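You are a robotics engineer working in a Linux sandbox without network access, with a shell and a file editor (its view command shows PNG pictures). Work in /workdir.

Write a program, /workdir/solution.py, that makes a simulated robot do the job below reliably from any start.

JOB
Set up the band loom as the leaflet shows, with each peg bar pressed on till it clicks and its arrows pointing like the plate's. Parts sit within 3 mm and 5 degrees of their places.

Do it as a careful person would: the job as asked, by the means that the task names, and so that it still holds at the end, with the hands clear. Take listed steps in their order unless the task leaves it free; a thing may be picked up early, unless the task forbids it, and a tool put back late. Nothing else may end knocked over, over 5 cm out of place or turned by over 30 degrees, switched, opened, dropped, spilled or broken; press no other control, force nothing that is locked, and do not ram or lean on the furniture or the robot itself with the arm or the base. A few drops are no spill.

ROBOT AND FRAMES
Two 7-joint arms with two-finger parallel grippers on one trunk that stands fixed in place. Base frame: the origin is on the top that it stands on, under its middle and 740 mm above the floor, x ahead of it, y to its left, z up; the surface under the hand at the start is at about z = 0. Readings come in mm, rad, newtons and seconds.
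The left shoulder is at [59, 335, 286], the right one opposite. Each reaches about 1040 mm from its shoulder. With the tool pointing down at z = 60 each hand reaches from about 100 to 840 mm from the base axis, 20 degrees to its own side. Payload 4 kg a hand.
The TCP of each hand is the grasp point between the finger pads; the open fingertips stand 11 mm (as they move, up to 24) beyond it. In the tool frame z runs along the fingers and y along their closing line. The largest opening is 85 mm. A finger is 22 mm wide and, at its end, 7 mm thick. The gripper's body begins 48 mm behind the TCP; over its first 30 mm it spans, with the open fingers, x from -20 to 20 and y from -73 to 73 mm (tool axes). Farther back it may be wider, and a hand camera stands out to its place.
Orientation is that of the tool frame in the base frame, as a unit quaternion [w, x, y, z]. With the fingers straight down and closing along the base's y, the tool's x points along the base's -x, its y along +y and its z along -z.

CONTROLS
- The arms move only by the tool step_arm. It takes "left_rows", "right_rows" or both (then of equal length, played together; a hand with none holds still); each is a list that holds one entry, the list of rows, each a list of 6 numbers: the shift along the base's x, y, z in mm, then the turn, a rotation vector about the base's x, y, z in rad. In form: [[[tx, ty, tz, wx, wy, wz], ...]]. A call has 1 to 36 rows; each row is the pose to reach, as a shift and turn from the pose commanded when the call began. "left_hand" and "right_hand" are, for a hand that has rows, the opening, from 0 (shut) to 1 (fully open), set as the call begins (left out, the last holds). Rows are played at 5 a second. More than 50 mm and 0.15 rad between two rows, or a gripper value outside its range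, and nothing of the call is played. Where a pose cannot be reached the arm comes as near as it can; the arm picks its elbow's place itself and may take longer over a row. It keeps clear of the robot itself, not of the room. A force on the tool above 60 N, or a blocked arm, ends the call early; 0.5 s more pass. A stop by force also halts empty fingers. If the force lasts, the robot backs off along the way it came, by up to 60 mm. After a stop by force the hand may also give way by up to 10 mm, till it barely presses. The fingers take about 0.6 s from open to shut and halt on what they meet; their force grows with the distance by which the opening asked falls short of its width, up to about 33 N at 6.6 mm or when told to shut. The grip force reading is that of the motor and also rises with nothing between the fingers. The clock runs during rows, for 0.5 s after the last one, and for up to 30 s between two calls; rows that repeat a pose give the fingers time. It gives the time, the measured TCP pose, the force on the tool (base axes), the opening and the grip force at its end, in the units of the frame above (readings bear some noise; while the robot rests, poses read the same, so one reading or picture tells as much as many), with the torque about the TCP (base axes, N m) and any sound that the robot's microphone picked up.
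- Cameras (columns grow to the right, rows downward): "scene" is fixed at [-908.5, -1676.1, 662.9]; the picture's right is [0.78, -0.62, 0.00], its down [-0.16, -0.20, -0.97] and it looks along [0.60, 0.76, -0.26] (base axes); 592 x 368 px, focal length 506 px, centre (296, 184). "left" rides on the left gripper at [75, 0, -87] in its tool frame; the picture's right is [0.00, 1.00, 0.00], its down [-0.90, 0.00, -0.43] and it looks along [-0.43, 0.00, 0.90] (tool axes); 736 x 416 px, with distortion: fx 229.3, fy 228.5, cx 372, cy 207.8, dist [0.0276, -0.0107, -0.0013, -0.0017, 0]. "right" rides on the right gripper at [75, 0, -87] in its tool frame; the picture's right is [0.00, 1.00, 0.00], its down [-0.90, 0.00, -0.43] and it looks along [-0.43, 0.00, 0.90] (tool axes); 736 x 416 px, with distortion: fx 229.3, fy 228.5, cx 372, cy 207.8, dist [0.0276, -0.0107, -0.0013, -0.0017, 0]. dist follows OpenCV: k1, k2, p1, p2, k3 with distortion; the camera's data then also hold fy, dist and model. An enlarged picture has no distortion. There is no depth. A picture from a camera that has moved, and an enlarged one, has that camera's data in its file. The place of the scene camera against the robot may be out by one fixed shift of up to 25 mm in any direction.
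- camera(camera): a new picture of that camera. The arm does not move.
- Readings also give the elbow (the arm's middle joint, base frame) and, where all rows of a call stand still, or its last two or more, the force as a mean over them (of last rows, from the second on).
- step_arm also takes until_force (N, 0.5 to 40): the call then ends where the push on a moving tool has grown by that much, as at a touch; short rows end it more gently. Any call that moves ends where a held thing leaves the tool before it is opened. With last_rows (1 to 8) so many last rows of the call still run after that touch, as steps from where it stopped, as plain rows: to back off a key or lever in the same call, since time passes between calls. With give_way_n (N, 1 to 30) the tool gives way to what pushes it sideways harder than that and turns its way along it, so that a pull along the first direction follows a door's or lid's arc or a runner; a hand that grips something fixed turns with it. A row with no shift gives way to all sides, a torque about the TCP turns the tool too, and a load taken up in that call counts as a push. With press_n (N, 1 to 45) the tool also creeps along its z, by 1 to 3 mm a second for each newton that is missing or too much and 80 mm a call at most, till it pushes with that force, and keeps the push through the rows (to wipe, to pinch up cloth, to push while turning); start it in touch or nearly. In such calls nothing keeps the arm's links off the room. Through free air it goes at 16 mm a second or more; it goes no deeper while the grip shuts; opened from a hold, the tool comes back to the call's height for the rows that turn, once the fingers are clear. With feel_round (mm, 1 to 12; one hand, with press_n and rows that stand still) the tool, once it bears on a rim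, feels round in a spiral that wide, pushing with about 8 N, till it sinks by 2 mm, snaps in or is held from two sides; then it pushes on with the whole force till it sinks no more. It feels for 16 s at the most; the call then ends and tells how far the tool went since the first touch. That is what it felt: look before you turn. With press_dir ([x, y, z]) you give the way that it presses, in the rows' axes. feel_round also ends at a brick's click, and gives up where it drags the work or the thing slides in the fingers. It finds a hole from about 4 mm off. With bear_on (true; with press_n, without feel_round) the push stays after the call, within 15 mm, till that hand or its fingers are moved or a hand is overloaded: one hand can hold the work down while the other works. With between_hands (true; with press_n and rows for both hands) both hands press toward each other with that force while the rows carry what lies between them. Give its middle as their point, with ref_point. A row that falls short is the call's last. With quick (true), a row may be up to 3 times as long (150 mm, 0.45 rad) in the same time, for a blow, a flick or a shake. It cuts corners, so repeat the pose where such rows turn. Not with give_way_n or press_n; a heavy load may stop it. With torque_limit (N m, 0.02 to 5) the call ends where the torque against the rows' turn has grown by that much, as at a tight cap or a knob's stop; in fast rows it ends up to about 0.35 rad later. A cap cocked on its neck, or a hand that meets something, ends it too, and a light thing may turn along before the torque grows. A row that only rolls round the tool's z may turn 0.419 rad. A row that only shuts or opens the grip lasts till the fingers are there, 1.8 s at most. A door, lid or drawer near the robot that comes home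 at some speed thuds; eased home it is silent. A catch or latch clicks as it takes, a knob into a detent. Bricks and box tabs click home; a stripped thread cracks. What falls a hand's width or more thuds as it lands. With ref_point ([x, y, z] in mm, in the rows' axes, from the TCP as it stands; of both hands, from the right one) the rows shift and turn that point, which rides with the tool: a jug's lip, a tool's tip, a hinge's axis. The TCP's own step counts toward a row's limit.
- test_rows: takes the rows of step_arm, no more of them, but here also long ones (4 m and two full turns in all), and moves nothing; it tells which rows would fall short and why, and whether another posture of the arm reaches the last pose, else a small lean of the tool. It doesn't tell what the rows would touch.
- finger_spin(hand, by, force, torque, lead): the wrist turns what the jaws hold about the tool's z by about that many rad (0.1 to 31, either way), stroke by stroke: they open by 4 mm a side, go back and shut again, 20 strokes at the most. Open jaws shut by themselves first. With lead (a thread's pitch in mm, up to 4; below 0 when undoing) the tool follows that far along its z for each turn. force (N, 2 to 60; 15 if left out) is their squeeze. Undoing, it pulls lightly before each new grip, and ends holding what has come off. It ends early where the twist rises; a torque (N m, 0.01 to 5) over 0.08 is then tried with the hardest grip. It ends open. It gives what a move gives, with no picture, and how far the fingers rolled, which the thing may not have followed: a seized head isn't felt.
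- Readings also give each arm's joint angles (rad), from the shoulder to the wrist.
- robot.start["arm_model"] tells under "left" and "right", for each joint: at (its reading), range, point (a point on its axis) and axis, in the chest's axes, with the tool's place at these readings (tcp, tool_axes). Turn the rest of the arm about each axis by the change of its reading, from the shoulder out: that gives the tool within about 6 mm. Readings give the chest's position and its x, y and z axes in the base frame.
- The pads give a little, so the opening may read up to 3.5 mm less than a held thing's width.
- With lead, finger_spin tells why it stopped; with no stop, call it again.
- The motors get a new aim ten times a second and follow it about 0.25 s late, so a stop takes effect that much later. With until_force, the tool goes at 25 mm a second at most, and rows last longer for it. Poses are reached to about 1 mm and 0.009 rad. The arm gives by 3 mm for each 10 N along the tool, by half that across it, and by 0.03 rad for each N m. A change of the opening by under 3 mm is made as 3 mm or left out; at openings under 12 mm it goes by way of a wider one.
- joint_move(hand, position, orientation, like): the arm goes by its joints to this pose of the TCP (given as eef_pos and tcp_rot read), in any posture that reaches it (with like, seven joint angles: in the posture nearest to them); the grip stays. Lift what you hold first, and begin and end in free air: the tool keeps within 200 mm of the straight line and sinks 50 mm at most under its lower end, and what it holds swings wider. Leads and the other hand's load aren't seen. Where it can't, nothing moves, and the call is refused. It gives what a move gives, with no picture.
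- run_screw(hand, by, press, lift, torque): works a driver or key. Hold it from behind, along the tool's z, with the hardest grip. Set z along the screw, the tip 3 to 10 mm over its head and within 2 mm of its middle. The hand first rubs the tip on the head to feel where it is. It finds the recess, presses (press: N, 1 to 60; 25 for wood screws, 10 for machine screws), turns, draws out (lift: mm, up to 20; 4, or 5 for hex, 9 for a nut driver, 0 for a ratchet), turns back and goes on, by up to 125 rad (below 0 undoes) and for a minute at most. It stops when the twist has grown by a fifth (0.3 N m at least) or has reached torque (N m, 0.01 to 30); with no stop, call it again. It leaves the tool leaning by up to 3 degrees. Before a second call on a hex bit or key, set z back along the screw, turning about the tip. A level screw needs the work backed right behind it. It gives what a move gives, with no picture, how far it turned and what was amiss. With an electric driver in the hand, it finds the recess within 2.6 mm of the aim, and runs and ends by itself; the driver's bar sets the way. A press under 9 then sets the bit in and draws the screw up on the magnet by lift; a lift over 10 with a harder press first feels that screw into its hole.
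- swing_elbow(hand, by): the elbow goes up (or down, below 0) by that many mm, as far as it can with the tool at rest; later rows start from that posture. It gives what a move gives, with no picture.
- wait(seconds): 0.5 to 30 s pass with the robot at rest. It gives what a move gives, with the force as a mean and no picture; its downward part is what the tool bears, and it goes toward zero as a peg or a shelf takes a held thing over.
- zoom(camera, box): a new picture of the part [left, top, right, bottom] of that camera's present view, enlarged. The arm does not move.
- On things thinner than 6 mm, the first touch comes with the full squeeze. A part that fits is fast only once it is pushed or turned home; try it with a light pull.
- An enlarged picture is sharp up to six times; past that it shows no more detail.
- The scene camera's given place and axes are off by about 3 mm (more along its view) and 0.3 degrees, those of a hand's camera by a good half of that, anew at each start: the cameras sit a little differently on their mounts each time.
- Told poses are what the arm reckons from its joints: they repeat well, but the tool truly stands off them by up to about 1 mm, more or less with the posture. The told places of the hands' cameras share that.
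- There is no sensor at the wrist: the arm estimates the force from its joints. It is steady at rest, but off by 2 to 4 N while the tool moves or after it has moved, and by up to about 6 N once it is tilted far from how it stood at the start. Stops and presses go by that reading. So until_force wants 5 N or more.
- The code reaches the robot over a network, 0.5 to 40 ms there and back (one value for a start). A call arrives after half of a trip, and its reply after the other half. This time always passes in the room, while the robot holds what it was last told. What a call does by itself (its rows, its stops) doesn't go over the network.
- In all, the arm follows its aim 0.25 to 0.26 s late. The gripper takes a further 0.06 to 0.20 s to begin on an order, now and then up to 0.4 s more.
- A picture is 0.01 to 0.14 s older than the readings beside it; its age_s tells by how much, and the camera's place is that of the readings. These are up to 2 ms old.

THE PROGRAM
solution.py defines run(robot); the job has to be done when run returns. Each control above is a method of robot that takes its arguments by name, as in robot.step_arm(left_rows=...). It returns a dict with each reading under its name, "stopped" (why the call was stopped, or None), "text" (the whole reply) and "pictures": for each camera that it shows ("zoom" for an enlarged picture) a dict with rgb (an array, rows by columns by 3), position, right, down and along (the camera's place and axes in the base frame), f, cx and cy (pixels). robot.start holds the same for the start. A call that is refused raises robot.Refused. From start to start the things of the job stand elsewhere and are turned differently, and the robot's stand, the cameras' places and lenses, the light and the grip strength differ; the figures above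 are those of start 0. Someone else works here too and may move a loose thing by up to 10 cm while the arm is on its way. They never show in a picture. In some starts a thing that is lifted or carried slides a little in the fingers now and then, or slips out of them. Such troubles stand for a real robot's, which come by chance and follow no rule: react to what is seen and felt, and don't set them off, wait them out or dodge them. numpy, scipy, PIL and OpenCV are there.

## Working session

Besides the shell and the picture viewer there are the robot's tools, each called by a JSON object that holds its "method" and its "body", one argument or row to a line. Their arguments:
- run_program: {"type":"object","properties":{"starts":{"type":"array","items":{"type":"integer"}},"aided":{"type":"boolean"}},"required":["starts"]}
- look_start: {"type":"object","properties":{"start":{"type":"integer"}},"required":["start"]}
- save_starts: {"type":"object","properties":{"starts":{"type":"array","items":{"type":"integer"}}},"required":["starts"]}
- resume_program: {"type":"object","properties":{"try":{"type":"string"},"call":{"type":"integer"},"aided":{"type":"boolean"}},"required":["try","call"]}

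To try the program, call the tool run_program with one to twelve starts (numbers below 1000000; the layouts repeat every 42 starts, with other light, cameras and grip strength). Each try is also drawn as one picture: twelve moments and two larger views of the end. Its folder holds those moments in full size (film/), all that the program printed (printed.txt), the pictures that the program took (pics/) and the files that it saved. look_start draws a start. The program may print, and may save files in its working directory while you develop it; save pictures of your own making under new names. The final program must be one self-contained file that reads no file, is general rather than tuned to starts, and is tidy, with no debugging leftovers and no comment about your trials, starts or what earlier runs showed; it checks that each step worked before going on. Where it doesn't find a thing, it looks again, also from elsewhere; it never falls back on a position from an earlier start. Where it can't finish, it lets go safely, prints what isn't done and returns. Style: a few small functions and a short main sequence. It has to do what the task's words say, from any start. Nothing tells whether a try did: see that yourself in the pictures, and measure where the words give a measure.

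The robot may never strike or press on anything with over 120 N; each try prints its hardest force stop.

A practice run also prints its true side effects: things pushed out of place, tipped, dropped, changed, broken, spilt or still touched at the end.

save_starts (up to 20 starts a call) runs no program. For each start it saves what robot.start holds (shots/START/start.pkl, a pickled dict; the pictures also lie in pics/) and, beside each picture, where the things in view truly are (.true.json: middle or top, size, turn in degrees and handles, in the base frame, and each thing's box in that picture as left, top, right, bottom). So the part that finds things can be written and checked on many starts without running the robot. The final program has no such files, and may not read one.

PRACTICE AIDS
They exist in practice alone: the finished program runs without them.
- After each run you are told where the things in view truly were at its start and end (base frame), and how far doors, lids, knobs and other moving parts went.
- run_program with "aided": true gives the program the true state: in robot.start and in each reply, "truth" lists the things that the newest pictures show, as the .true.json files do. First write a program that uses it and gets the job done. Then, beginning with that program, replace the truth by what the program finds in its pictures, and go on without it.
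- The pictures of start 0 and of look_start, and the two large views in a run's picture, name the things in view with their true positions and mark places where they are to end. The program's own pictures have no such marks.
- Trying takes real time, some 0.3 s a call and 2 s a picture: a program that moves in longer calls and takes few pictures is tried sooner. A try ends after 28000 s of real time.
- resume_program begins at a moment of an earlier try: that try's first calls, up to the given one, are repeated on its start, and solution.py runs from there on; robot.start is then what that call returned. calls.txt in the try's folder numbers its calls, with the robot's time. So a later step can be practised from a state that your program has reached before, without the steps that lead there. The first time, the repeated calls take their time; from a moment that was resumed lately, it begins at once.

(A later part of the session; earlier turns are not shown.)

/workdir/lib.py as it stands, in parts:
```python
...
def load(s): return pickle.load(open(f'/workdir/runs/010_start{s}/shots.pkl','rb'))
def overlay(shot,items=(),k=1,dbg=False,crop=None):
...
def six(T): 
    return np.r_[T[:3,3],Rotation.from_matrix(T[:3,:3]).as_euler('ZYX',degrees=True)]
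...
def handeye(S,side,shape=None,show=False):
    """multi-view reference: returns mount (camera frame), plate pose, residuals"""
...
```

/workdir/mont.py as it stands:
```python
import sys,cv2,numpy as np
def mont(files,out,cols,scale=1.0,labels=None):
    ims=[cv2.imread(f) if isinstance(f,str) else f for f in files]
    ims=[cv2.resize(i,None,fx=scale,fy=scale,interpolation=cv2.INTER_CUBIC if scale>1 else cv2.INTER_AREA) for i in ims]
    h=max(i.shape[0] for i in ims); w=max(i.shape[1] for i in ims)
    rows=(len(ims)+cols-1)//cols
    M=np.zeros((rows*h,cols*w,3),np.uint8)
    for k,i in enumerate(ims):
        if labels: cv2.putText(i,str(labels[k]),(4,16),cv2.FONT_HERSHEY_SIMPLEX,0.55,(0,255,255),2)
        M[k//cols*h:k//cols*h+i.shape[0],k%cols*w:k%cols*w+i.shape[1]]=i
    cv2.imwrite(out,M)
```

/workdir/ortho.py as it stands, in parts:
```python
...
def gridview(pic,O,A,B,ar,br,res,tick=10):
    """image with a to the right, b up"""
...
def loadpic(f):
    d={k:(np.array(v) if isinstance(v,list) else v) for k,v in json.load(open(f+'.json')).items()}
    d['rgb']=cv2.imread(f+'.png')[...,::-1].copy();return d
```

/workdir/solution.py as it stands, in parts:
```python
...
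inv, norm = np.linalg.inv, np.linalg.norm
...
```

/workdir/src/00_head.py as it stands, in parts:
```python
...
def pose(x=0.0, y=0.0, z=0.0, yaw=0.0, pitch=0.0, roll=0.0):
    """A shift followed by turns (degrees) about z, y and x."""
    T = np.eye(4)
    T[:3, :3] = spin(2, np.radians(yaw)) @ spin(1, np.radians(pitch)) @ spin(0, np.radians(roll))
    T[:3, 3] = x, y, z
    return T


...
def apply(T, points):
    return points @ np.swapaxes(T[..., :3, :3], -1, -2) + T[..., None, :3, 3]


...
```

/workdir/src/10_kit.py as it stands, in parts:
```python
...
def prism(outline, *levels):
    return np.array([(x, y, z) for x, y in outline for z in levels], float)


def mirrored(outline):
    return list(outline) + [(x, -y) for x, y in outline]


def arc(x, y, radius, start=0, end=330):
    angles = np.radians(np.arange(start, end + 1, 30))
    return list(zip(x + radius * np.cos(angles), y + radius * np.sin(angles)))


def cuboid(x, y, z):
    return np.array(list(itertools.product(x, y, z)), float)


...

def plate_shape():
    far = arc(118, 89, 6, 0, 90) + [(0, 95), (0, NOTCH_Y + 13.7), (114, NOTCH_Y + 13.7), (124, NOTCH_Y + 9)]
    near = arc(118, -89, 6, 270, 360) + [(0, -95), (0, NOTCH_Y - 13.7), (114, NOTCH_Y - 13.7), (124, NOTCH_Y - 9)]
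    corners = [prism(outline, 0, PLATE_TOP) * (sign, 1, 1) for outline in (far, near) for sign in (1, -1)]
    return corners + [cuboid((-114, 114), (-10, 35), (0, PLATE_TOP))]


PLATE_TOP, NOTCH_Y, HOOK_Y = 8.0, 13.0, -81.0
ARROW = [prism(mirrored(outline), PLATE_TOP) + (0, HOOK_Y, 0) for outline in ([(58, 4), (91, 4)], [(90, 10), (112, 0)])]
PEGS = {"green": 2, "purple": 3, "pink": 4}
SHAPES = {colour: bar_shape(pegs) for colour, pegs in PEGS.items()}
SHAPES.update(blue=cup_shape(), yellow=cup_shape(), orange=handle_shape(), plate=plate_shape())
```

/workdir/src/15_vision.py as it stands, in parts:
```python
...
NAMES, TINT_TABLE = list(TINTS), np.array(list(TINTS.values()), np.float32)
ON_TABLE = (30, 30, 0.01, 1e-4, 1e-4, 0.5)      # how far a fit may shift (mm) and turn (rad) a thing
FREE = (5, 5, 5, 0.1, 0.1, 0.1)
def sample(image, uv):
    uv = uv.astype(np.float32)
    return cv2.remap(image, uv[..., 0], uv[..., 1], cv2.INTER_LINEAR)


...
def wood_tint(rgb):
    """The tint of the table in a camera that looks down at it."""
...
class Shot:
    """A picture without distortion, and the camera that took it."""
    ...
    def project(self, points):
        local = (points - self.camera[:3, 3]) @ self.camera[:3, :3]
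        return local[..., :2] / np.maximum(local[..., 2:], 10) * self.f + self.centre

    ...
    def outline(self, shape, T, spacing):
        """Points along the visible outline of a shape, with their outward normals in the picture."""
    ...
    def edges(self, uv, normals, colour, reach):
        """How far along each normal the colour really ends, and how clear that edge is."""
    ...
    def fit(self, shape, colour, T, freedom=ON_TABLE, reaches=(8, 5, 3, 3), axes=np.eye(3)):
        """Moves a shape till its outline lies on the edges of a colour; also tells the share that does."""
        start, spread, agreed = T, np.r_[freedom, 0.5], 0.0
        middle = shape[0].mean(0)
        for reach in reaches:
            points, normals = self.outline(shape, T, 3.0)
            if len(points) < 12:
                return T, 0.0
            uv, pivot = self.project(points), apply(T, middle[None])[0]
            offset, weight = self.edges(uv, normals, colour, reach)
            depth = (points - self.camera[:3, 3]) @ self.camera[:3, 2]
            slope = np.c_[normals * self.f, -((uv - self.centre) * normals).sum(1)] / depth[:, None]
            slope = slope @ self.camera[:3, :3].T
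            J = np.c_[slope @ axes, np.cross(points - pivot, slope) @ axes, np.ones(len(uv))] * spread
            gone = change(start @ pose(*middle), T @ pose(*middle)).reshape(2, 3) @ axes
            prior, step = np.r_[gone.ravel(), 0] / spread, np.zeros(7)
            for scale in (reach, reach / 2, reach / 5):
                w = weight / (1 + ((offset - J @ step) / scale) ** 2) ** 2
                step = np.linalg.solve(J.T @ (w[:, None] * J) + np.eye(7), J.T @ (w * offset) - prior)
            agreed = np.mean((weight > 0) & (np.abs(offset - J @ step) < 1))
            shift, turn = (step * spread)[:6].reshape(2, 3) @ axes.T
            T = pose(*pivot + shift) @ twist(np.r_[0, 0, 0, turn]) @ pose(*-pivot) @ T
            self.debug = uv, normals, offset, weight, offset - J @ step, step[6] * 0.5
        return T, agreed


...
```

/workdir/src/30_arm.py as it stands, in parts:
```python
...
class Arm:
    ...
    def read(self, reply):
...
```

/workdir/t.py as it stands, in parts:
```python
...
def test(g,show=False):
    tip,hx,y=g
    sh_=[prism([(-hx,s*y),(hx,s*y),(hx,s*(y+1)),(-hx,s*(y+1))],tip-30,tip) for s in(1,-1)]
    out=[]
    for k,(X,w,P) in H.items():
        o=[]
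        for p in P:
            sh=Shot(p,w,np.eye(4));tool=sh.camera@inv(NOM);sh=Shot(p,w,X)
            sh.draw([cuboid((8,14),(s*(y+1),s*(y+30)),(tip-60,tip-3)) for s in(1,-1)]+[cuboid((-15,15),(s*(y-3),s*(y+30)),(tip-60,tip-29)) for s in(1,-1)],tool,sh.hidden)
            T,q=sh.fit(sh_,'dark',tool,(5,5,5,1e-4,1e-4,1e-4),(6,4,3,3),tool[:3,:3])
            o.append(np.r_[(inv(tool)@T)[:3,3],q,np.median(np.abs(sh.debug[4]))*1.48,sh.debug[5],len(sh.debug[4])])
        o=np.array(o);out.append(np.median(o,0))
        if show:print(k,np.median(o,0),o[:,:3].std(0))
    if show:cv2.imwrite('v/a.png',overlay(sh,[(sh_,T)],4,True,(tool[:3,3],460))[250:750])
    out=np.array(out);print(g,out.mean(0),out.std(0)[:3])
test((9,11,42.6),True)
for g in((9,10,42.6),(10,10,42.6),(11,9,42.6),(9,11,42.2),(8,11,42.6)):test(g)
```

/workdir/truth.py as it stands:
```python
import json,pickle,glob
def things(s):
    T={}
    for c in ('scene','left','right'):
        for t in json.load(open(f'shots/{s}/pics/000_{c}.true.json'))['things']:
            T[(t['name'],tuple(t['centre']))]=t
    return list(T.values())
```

View /workdir/v/a.png

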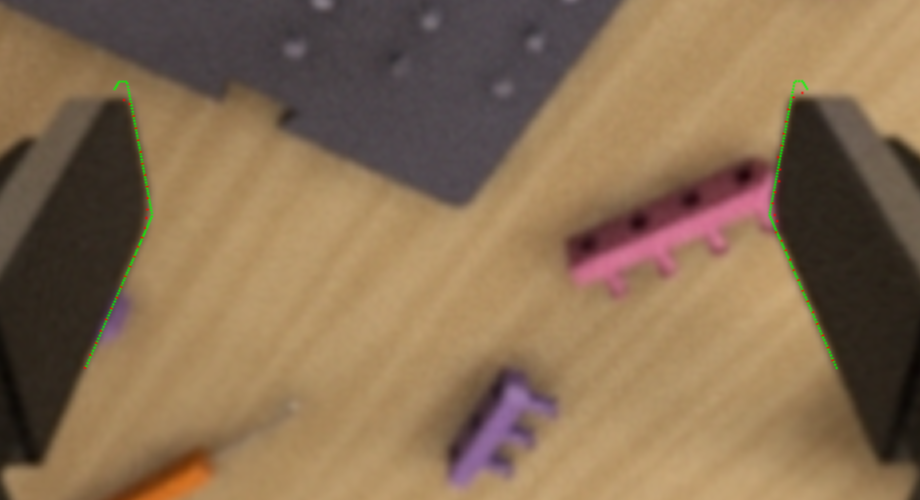

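```bash
cd /workdir && python3 - <<'E'
s=open('t.py').read()
s=s.replace("tip,hx,y=g","tip,lx,hx,y=g").replace("[(-hx,s*y),(hx,s*y),(hx,s*(y+1)),(-hx,s*(y+1))]","[(-lx,s*y),(hx,s*y),(hx,s*(y+7)),(-lx,s*(y+7))]")
s=s.replace("cuboid((8,14),(s*(y+1),s*(y+30)),(tip-60,tip-3))","cuboid((4,14),(s*(y+5),s*(y+30)),(tip-60,tip+6))")
a=s.index('test((9,11')
s=s[:a]+'''test((11,11,8,42.6),True)
for g in((11,11,7,42.6),(11,11,9,42.6),(10,11,8,42.6),(11,10,8,42.6),(11,11,8,42.2)):test(g)
'''
open('t.py','w').write(s)
E
python3 t.py
```

```text
(5, 'left') [ 0.5  -0.25  0.69  0.94  0.23  0.22 53.  ] [0.03 0.02 0.01]
(5, 'right') [ 0.46 -0.21  0.3   0.96  0.19  0.12 49.  ] [0.05 0.02 0.03]
(8, 'left') [ 0.18 -0.17  0.72  0.94  0.19  0.16 51.  ] [0.02 0.01 0.11]
(8, 'right') [ 0.38 -0.08  1.85  0.98  0.24  0.29 53.  ] [0.06 0.01 0.06]
(12, 'left') [ 0.58  0.02 -0.41  0.96  0.18  0.06 50.  ] [0.15 0.03 0.15]
(17, 'left') [ 0.64 -0.31 -0.17  0.99  0.17  0.15 51.  ] [0.03 0.02 0.18]
(20, 'left') [ 0.49 -0.13  0.07  0.98  0.14  0.07 48.  ] [0.03 0.02 0.05]
(20, 'right') [ 0.38 -0.45  0.52  0.92  0.2  -0.01 48.  ] [0.07 0.05 0.07]
(21, 'left') [ 0.04 -0.1   0.11  0.96  0.18  0.02 50.  ] [0.07 0.02 0.03]
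(21, 'right') [ 0.91  0.02 -0.26  0.98  0.19  0.07 49.  ] [0.05 0.02 0.06]
(11, 11, 8, 42.6) [ 0.46 -0.17  0.34  0.96  0.19  0.11 50.2 ] [0.23 0.14 0.62]
(11, 11, 7, 42.6) [ 0.41 -0.17  0.41  0.91  0.19  0.08 49.3 ] [0.24 0.14 0.65]
(11, 11, 9, 42.6) [-0.02 -0.17  0.57  0.95  0.23 -0.21 51.5 ] [0.22 0.15 0.66]
(10, 11, 8, 42.6) [ 0.49 -0.17  1.31  0.96  0.19  0.15 51.8 ] [0.21 0.14 0.63]
(11, 10, 8, 42.6) [-0.58 -0.17  0.4   0.92  0.19  0.1  49.3 ] [0.25 0.14 0.65]
(11, 11, 8, 42.2) [ 1.11 -0.17 -0.46  0.96  0.18  0.01 49.1 ] [0.19 0.13 0.61]
```

```bash
cd /workdir && cat > t.py <<'E'
from lib import *
V=[]
for s in (5,8,12,17,20,21):
    S=load(s)
    for side in('left','right'):
        P=[p for p in S if p['side']==side];w=wood_tint(P[0]['rgb'])
        for p in P:
            if p['name']!='c':continue
            t=[t for t in p['truth'] if t['name']=='loom plate'][0]
            sh=Shot(p,w,np.eye(4));T,q=sh.fit(SHAPES['plate'],'plate',pose(*t['centre'][:2],yaw=t['yaw']),(20,20,20,.3,.3,.3),(8,5,3,3,3))
            V.append((sh,T))
r=.2
x,y=np.meshgrid(np.arange(-130,130.01,r),np.arange(100,-100.01,-r))
def avg(z):
    A=[]
    for sh,T in V:
        im=sample(sh.rgb,sh.project(apply(T,np.stack([x,y,0*x+z],-1))))
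        A.append(im/np.median(im[300:700,400:900])*70)
    return np.median(A,0)
for z in(11,12,13,14):
    g=avg(z).mean(2);g=g-cv2.GaussianBlur(g,(0,0),25)
    out=[]
    for yy,n in zip((77,45,13,-19,-51),(8,9,10,9,8)):
        pt=np.mean([cv2.getRectSubPix(g.astype(np.float32),(61,61),((xx+130)/r,(100-yy)/r)) for xx in 20*np.arange(n)-10*(n-1)],0)
        w=np.maximum(pt-pt.max()*.4,0);j,i=np.mgrid[-30:31,-30:31]
        out.append(((w*i).sum()/w.sum()*r,yy-(w*j).sum()/w.sum()*r,pt.max()))
    print(z,np.array(out).T)
A=avg(8);im=np.clip(A*1.5,0,255).astype(np.uint8)[...,::-1].copy()
for sol in SHAPES['plate']+ARROW:
    h=cv2.convexHull(np.c_[(sol[:,0]+130)/r,(100-sol[:,1])/r].astype(np.float32));cv2.polylines(im,[(h*16).astype(np.int32)],True,(0,255,0),1,cv2.LINE_AA,4)
cv2.imwrite('v/a.png',im)
E
python3 t.py
```

```text
11 [[  0.26   0.32   0.4    0.4    0.42]
 [ 77.68  45.4   13.01 -19.32 -51.68]
 [ 36.68  35.44  36.4   36.77  38.55]]
12 [[  0.21   0.25   0.3    0.3    0.32]
 [ 77.4   45.23  12.98 -19.23 -51.46]
 [ 39.2   38.01  39.4   39.53  41.  ]]
13 [[  0.2    0.23   0.22   0.25   0.25]
 [ 77.08  45.03  12.94 -19.15 -51.25]
 [ 40.07  39.5   40.73  40.96  41.98]]
14 [[  0.22   0.26   0.22   0.26   0.23]
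 [ 76.76  44.82  12.86 -19.1  -51.04]
 [ 40.02  39.71  40.91  41.05  41.99]]
```

View /workdir/v/a.png

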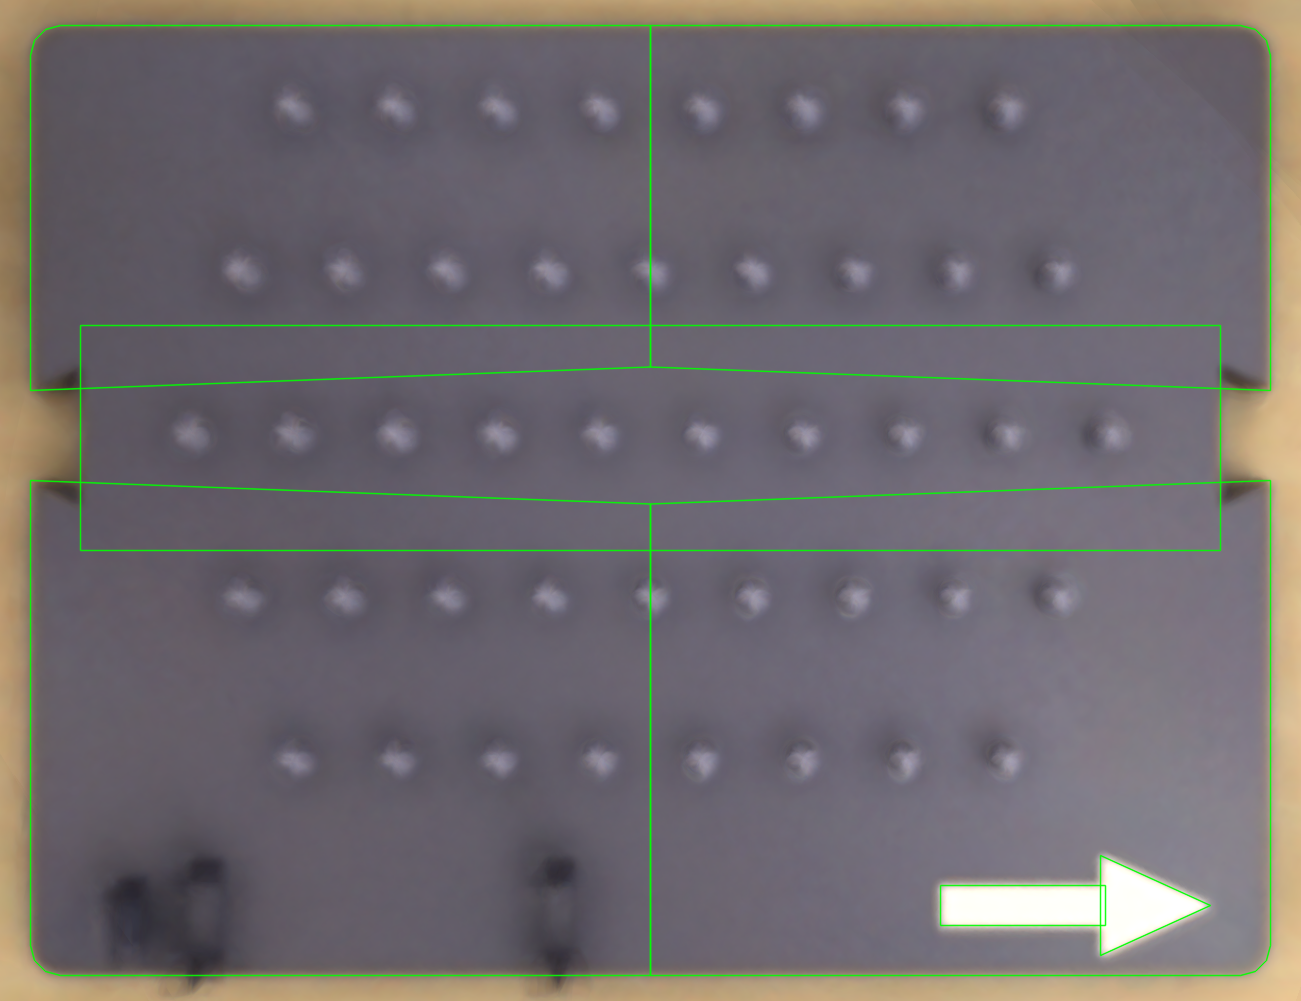

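```bash
cd /workdir && python3 - <<'E'
s=open('src/10_kit.py').read()
a=s.index('def plate_shape');b=s.index('PLATE_TOP, NOTCH_Y')
s=s[:a]+'''def plate_shape():
    far = arc(118, 89, 6, 0, 90) + arc(-118, 89, 6, 90, 180) + [(x, NOTCH_Y + 13.7) for x in (-124, 124)]
    near = arc(118, -89, 6, 270, 360) + arc(-118, -89, 6, 180, 270) + [(x, NOTCH_Y - 13.7) for x in (-124, 124)]
    lip = np.array([(114, 13.7), (124, 9), (124, 15), (114, 15)])
    lips = [lip * (sx, sy) + (0, NOTCH_Y) for sx in (1, -1) for sy in (1, -1)]
    middle = [(x, y) for x in (-114, 114) for y in (-10, 35)]
    return [prism(outline, 0, PLATE_TOP) for outline in [middle, far, near] + lips]


def pad_shape():
    """The open finger pads in the tool frame, as the hand's camera sees them."""
    return [cuboid((-10.55, 8.4), (s * 42.6, s * 49.6), (-19, 11.3)) for s in (1, -1)]


'''+s[b:]
open('src/10_kit.py','w').write(s)
E
cat > t.py <<'E'
from lib import *
from truth import things
from collections import Counter
print(Counter((t['name'],t['tilt']) for s in range(42) for t in things(s)))
S=load(5);H={side:handeye(S,side) for side in('left','right')}
def L(n):return pickle.load(open(f'runs/008_start5/{n}.pkl','rb'))
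from ortho import loadpic
ims=[]
def tr(p,col,T,free,side='left',r=(25,12,6,3,3)):
    sh=Shot(p,H[side][4],H[side][0]);T2,q=sh.fit(SHAPES[col],col,T,free,r)
    print(col,six(inv(T)@T2),'q %.2f rms %.2f dil %.2f'%(q,np.median(np.abs(sh.debug[4]))*1.48,sh.debug[5]))
    ims.append(overlay(sh,[(SHAPES[col],T2)],1,True));return sh,T2
P=pose(375,0,0,yaw=-90)
for n in('notch0','notch1'):tr(L(n),'plate',P,(5,5,.5,1e-4,1e-4,.003),'right')
for n in('hook0','hook1'):tr(L(n),'orange',pose(211,-194,0,yaw=94)@pose(-27),(5,5,.5,1e-4,1e-4,.1),'right')
for n in('bar0','bar1'):
  tr(L(n),'purple',pose(402,-197,8,yaw=172,roll=90)@pose(z=-13),(5,5,.5,1e-4,1e-4,.1),'right')
for n in('005','010','015','020'):tr(loadpic(f'runs/006_start5/pics/{n}_zoom'),'blue',pose(331,-264,0,yaw=-165+180)@pose(-5),(5,5,.5,1e-4,1e-4,.1),'right')
mont(ims,'v/a.png',2)
E
python3 t.py
```

```text
Counter({('medium peg bar', 90): 235, ('short peg bar', 90): 144, ('long peg bar', 90): 127, ('band cup', 0): 83, ('loom plate', 0): 42, ('band hook', 0): 40, ('long peg bar', 0): 1})
plate [-0.26 -0.47  0.23  0.02 -0.    0.  ] q 0.85 rms 0.33 dil -0.09
plate [-1.9   1.24  0.03 -0.15 -0.   -0.  ] q 0.31 rms 0.37 dil -0.00
orange [-0.53 -1.33 -1.25 -0.63 -0.   -0.  ] q 0.66 rms 0.26 dil -0.61
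orange [-1.05 -1.03 -0.04 -0.49  0.    0.  ] q 0.99 rms 0.10 dil -0.45
purple [-0.05  0.34 -0.83 -0.   -0.16 -0.  ] q 0.72 rms 0.74 dil -0.23
purple [-0.01 -0.39 -1.5   0.   -0.22 -0.  ] q 0.73 rms 0.76 dil -1.21
blue [ 0.6  -0.17 -0.56 -0.14 -0.    0.  ] q 0.79 rms 0.26 dil -1.04
blue [ 0.62 -0.71 -0.74 -0.08 -0.   -0.  ] q 0.61 rms 0.48 dil -0.78
blue [ 0.44  4.77  0.54 -0.16 -0.   -0.  ] q 0.57 rms 0.32 dil 0.49
blue [ 0.13 -0.54 -0.6  -0.05  0.    0.  ] q 0.44 rms 0.64 dil -0.82
```

View /workdir/v/a.png

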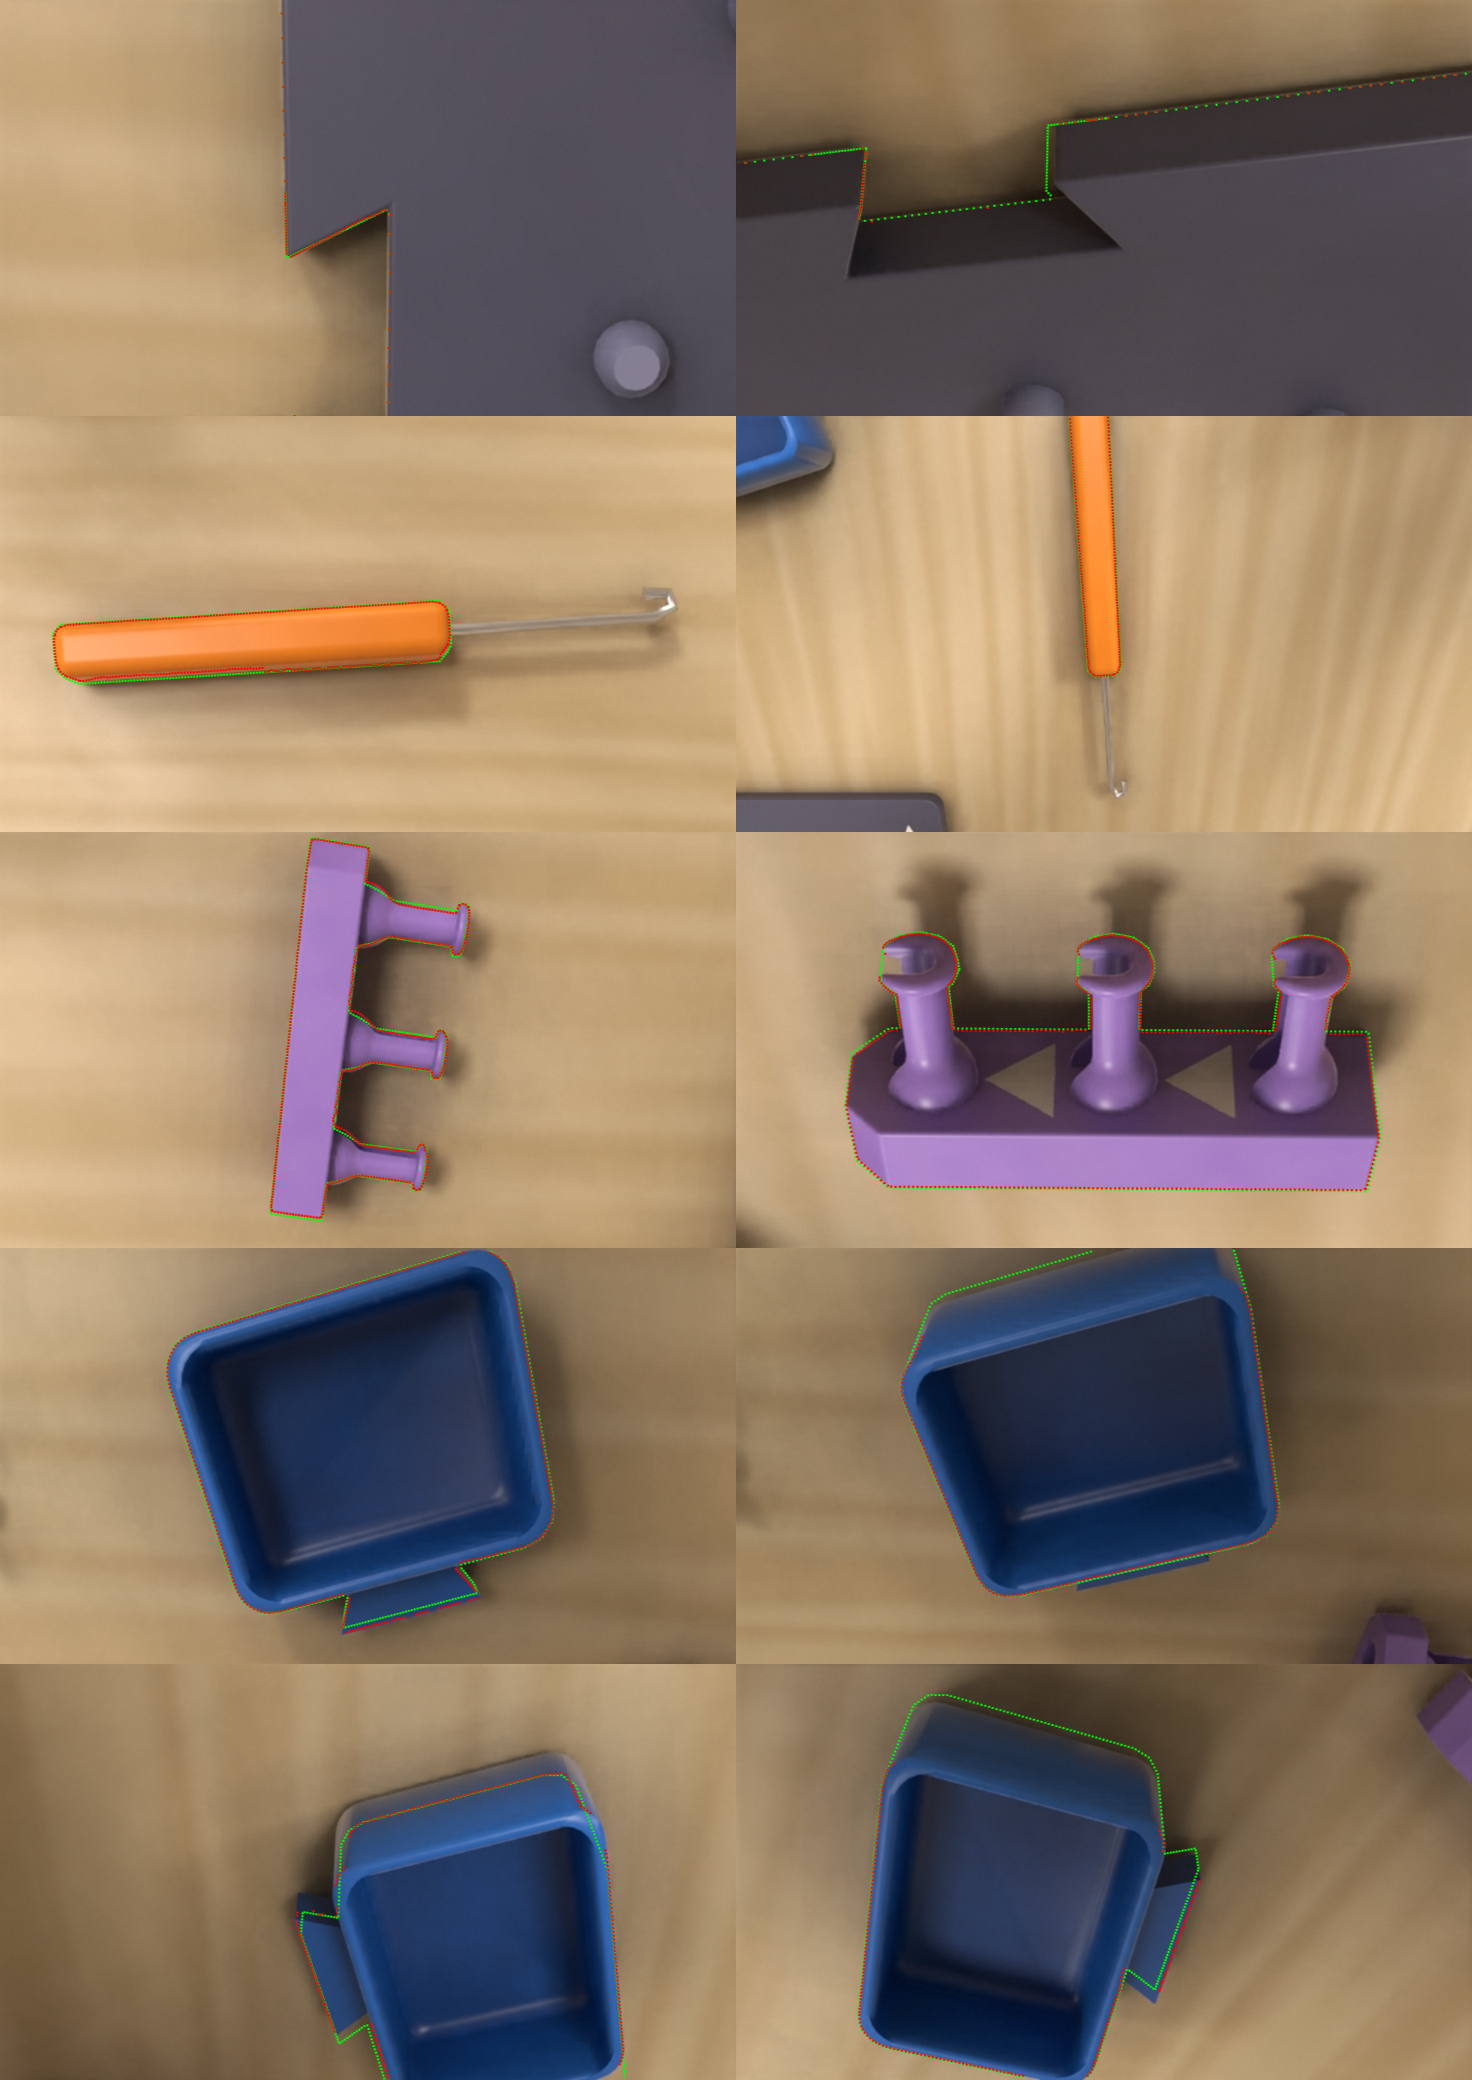

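```bash
cd /workdir && python3 - <<'E'
s=open('src/15_vision.py').read()
s=s.replace('''            points, normals = self.outline(shape, T, 3.0)
''','''            points, normals = self.outline(shape, T, 3.0)
            sure = (points - T[:3, 3]) @ T[:3, 2] > GLOSSY_BELOW.get(colour, -np.inf)
            points, normals = points[sure], normals[sure]
''')
s=s.replace('''ON_TABLE = (''','''GLOSSY_BELOW = {"plate": 7.9, "blue": 7.9, "yellow": 7.9}   # lower down, their walls mirror the table
ON_TABLE = (''')
open('src/15_vision.py','w').write(s)
E
cat > t.py <<'E'
from lib import *
from scipy.optimize import minimize
from ortho import loadpic
S=load(5);X,_,_,_,w=handeye(S,'right')
V=[Shot(loadpic(f'runs/006_start5/pics/{n}_zoom'),w,X) for n in('005','010','015','020')]
def cup(g):
    hx,hy,r,h,tx,ty,ry,tap=g
    return [np.vstack([prism(mirrored(arc(hx-r-d,hy-r-d,r,0,90) + arc(r-hx+d,hy-r-d,r,90,180)),z) for z,d in((0,tap),(26,0))]),prism(mirrored([(hx-1,ry-(ty-ry)/(tx-hx)),(tx,ty)]),0,h)]
T0=pose(331,-264,0,yaw=15)@pose(-5)
g=np.array([22,27,6,12,32,13,8.3,.3]);Ts=[T0]*4
def lin(sh,shape,T,reach):
    P,n=sh.outline(shape,T,3.);k=apply(inv(T),P)[:,2]>7.9;return P[k],n[k]
for it,reach in enumerate((12,8,6,4,3,3)):
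    Ts=[sh.fit(cup(g),'blue',T,(5,5,.5,1e-4,1e-4,.1),(reach,reach))[0] for sh,T in zip(V,Ts)]
    E=[]
    for sh,T in zip(V,Ts):
        P,n=lin(sh,cup(g),T,reach);uv=sh.project(P);o,wt=sh.edges(uv,n,'blue',reach);E.append((uv+n*o[:,None])[wt>.3])
    def res(x):
        R=[]
        for i,(sh,T,e) in enumerate(zip(V,Ts,E)):
            T=T@pose(*x[8+4*i:11+4*i],yaw=x[11+4*i]);d=[]
            for sol in cup(x[:8]):
                uv=sh.project(apply(T,sol));a=cv2.convexHull(uv.astype(np.float32),returnPoints=False)[:,0];b=np.roll(a,-1)
                n=(uv[b]-uv[a])[:,::-1]*(1,-1);n/=norm(n,axis=1)[:,None];d.append((e@n.T-(n*uv[a]).sum(1)).max(1))
            R.append(np.min(d,0)+.4);R.append([(T[2,3])*3])
        return np.concatenate(R+[[(x[1]-27)*5]])
    r=least_squares(res,np.r_[g,np.zeros(16)],loss='cauchy',f_scale=reach/4,diff_step=1e-3,x_scale=1);g=r.x[:8]
    Ts=[T@pose(*r.x[8+4*i:11+4*i],yaw=r.x[11+4*i]) for i,T in enumerate(Ts)]
    print(g,np.median(np.abs(r.fun)))
print([six(inv(T0)@T)[:4] for T in Ts])
ims=[]
for sh,T in zip(V,Ts):
    T,q=sh.fit(cup(g),'blue',T,(5,5,.5,1e-4,1e-4,.1),(3,));ims.append(overlay(sh,[(cup(g),T)],1,True))
# notch, rectified on the top face
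def L(n):return pickle.load(open(f'runs/008_start5/{n}.pkl','rb'))
from ortho import gridview
for n in('notch0','notch1'):
    p=L(n);sh=Shot(p,w,X);p=dict(p,position=sh.camera[:3,3],right=sh.camera[:3,0],down=sh.camera[:3,1],along=sh.camera[:3,2],cx=p['cx']-.5,cy=p['cy']-.5)
    ims.append(gridview(p,(375+13,0,8),(1,0,0),(0,-1,0),(-18,18),(108,128),.05,2))
mont(ims,'v/a.png',2)
E
python3 t.py
```

```text
[21.92 26.87  5.64 12.91 31.98 13.19  8.2   2.77] 0.12259825324107398
[21.92 26.88  5.63 13.04 31.95 13.17  8.22  3.19] 0.12498020034439605
[21.93 26.89  5.61 12.99 31.97 13.21  8.27  3.38] 0.12659269010507612
[21.93 26.89  5.6  13.03 31.96 13.2   8.28  3.54] 0.12265453785769298
[21.93 26.9   5.6  13.01 31.98 13.21  8.29  3.44] 0.117645302067524
[21.93 26.9   5.6  13.02 31.97 13.22  8.26  3.49] 0.11812773074464078
[array([ 0.44, -0.2 ,  0.04, -0.13]), array([ 0.16, -0.66, -0.02, -0.1 ]), array([-0.1 , -0.05, -0.63, -0.11]), array([-0.04, -0.16, -0.  , -0.02])]
```

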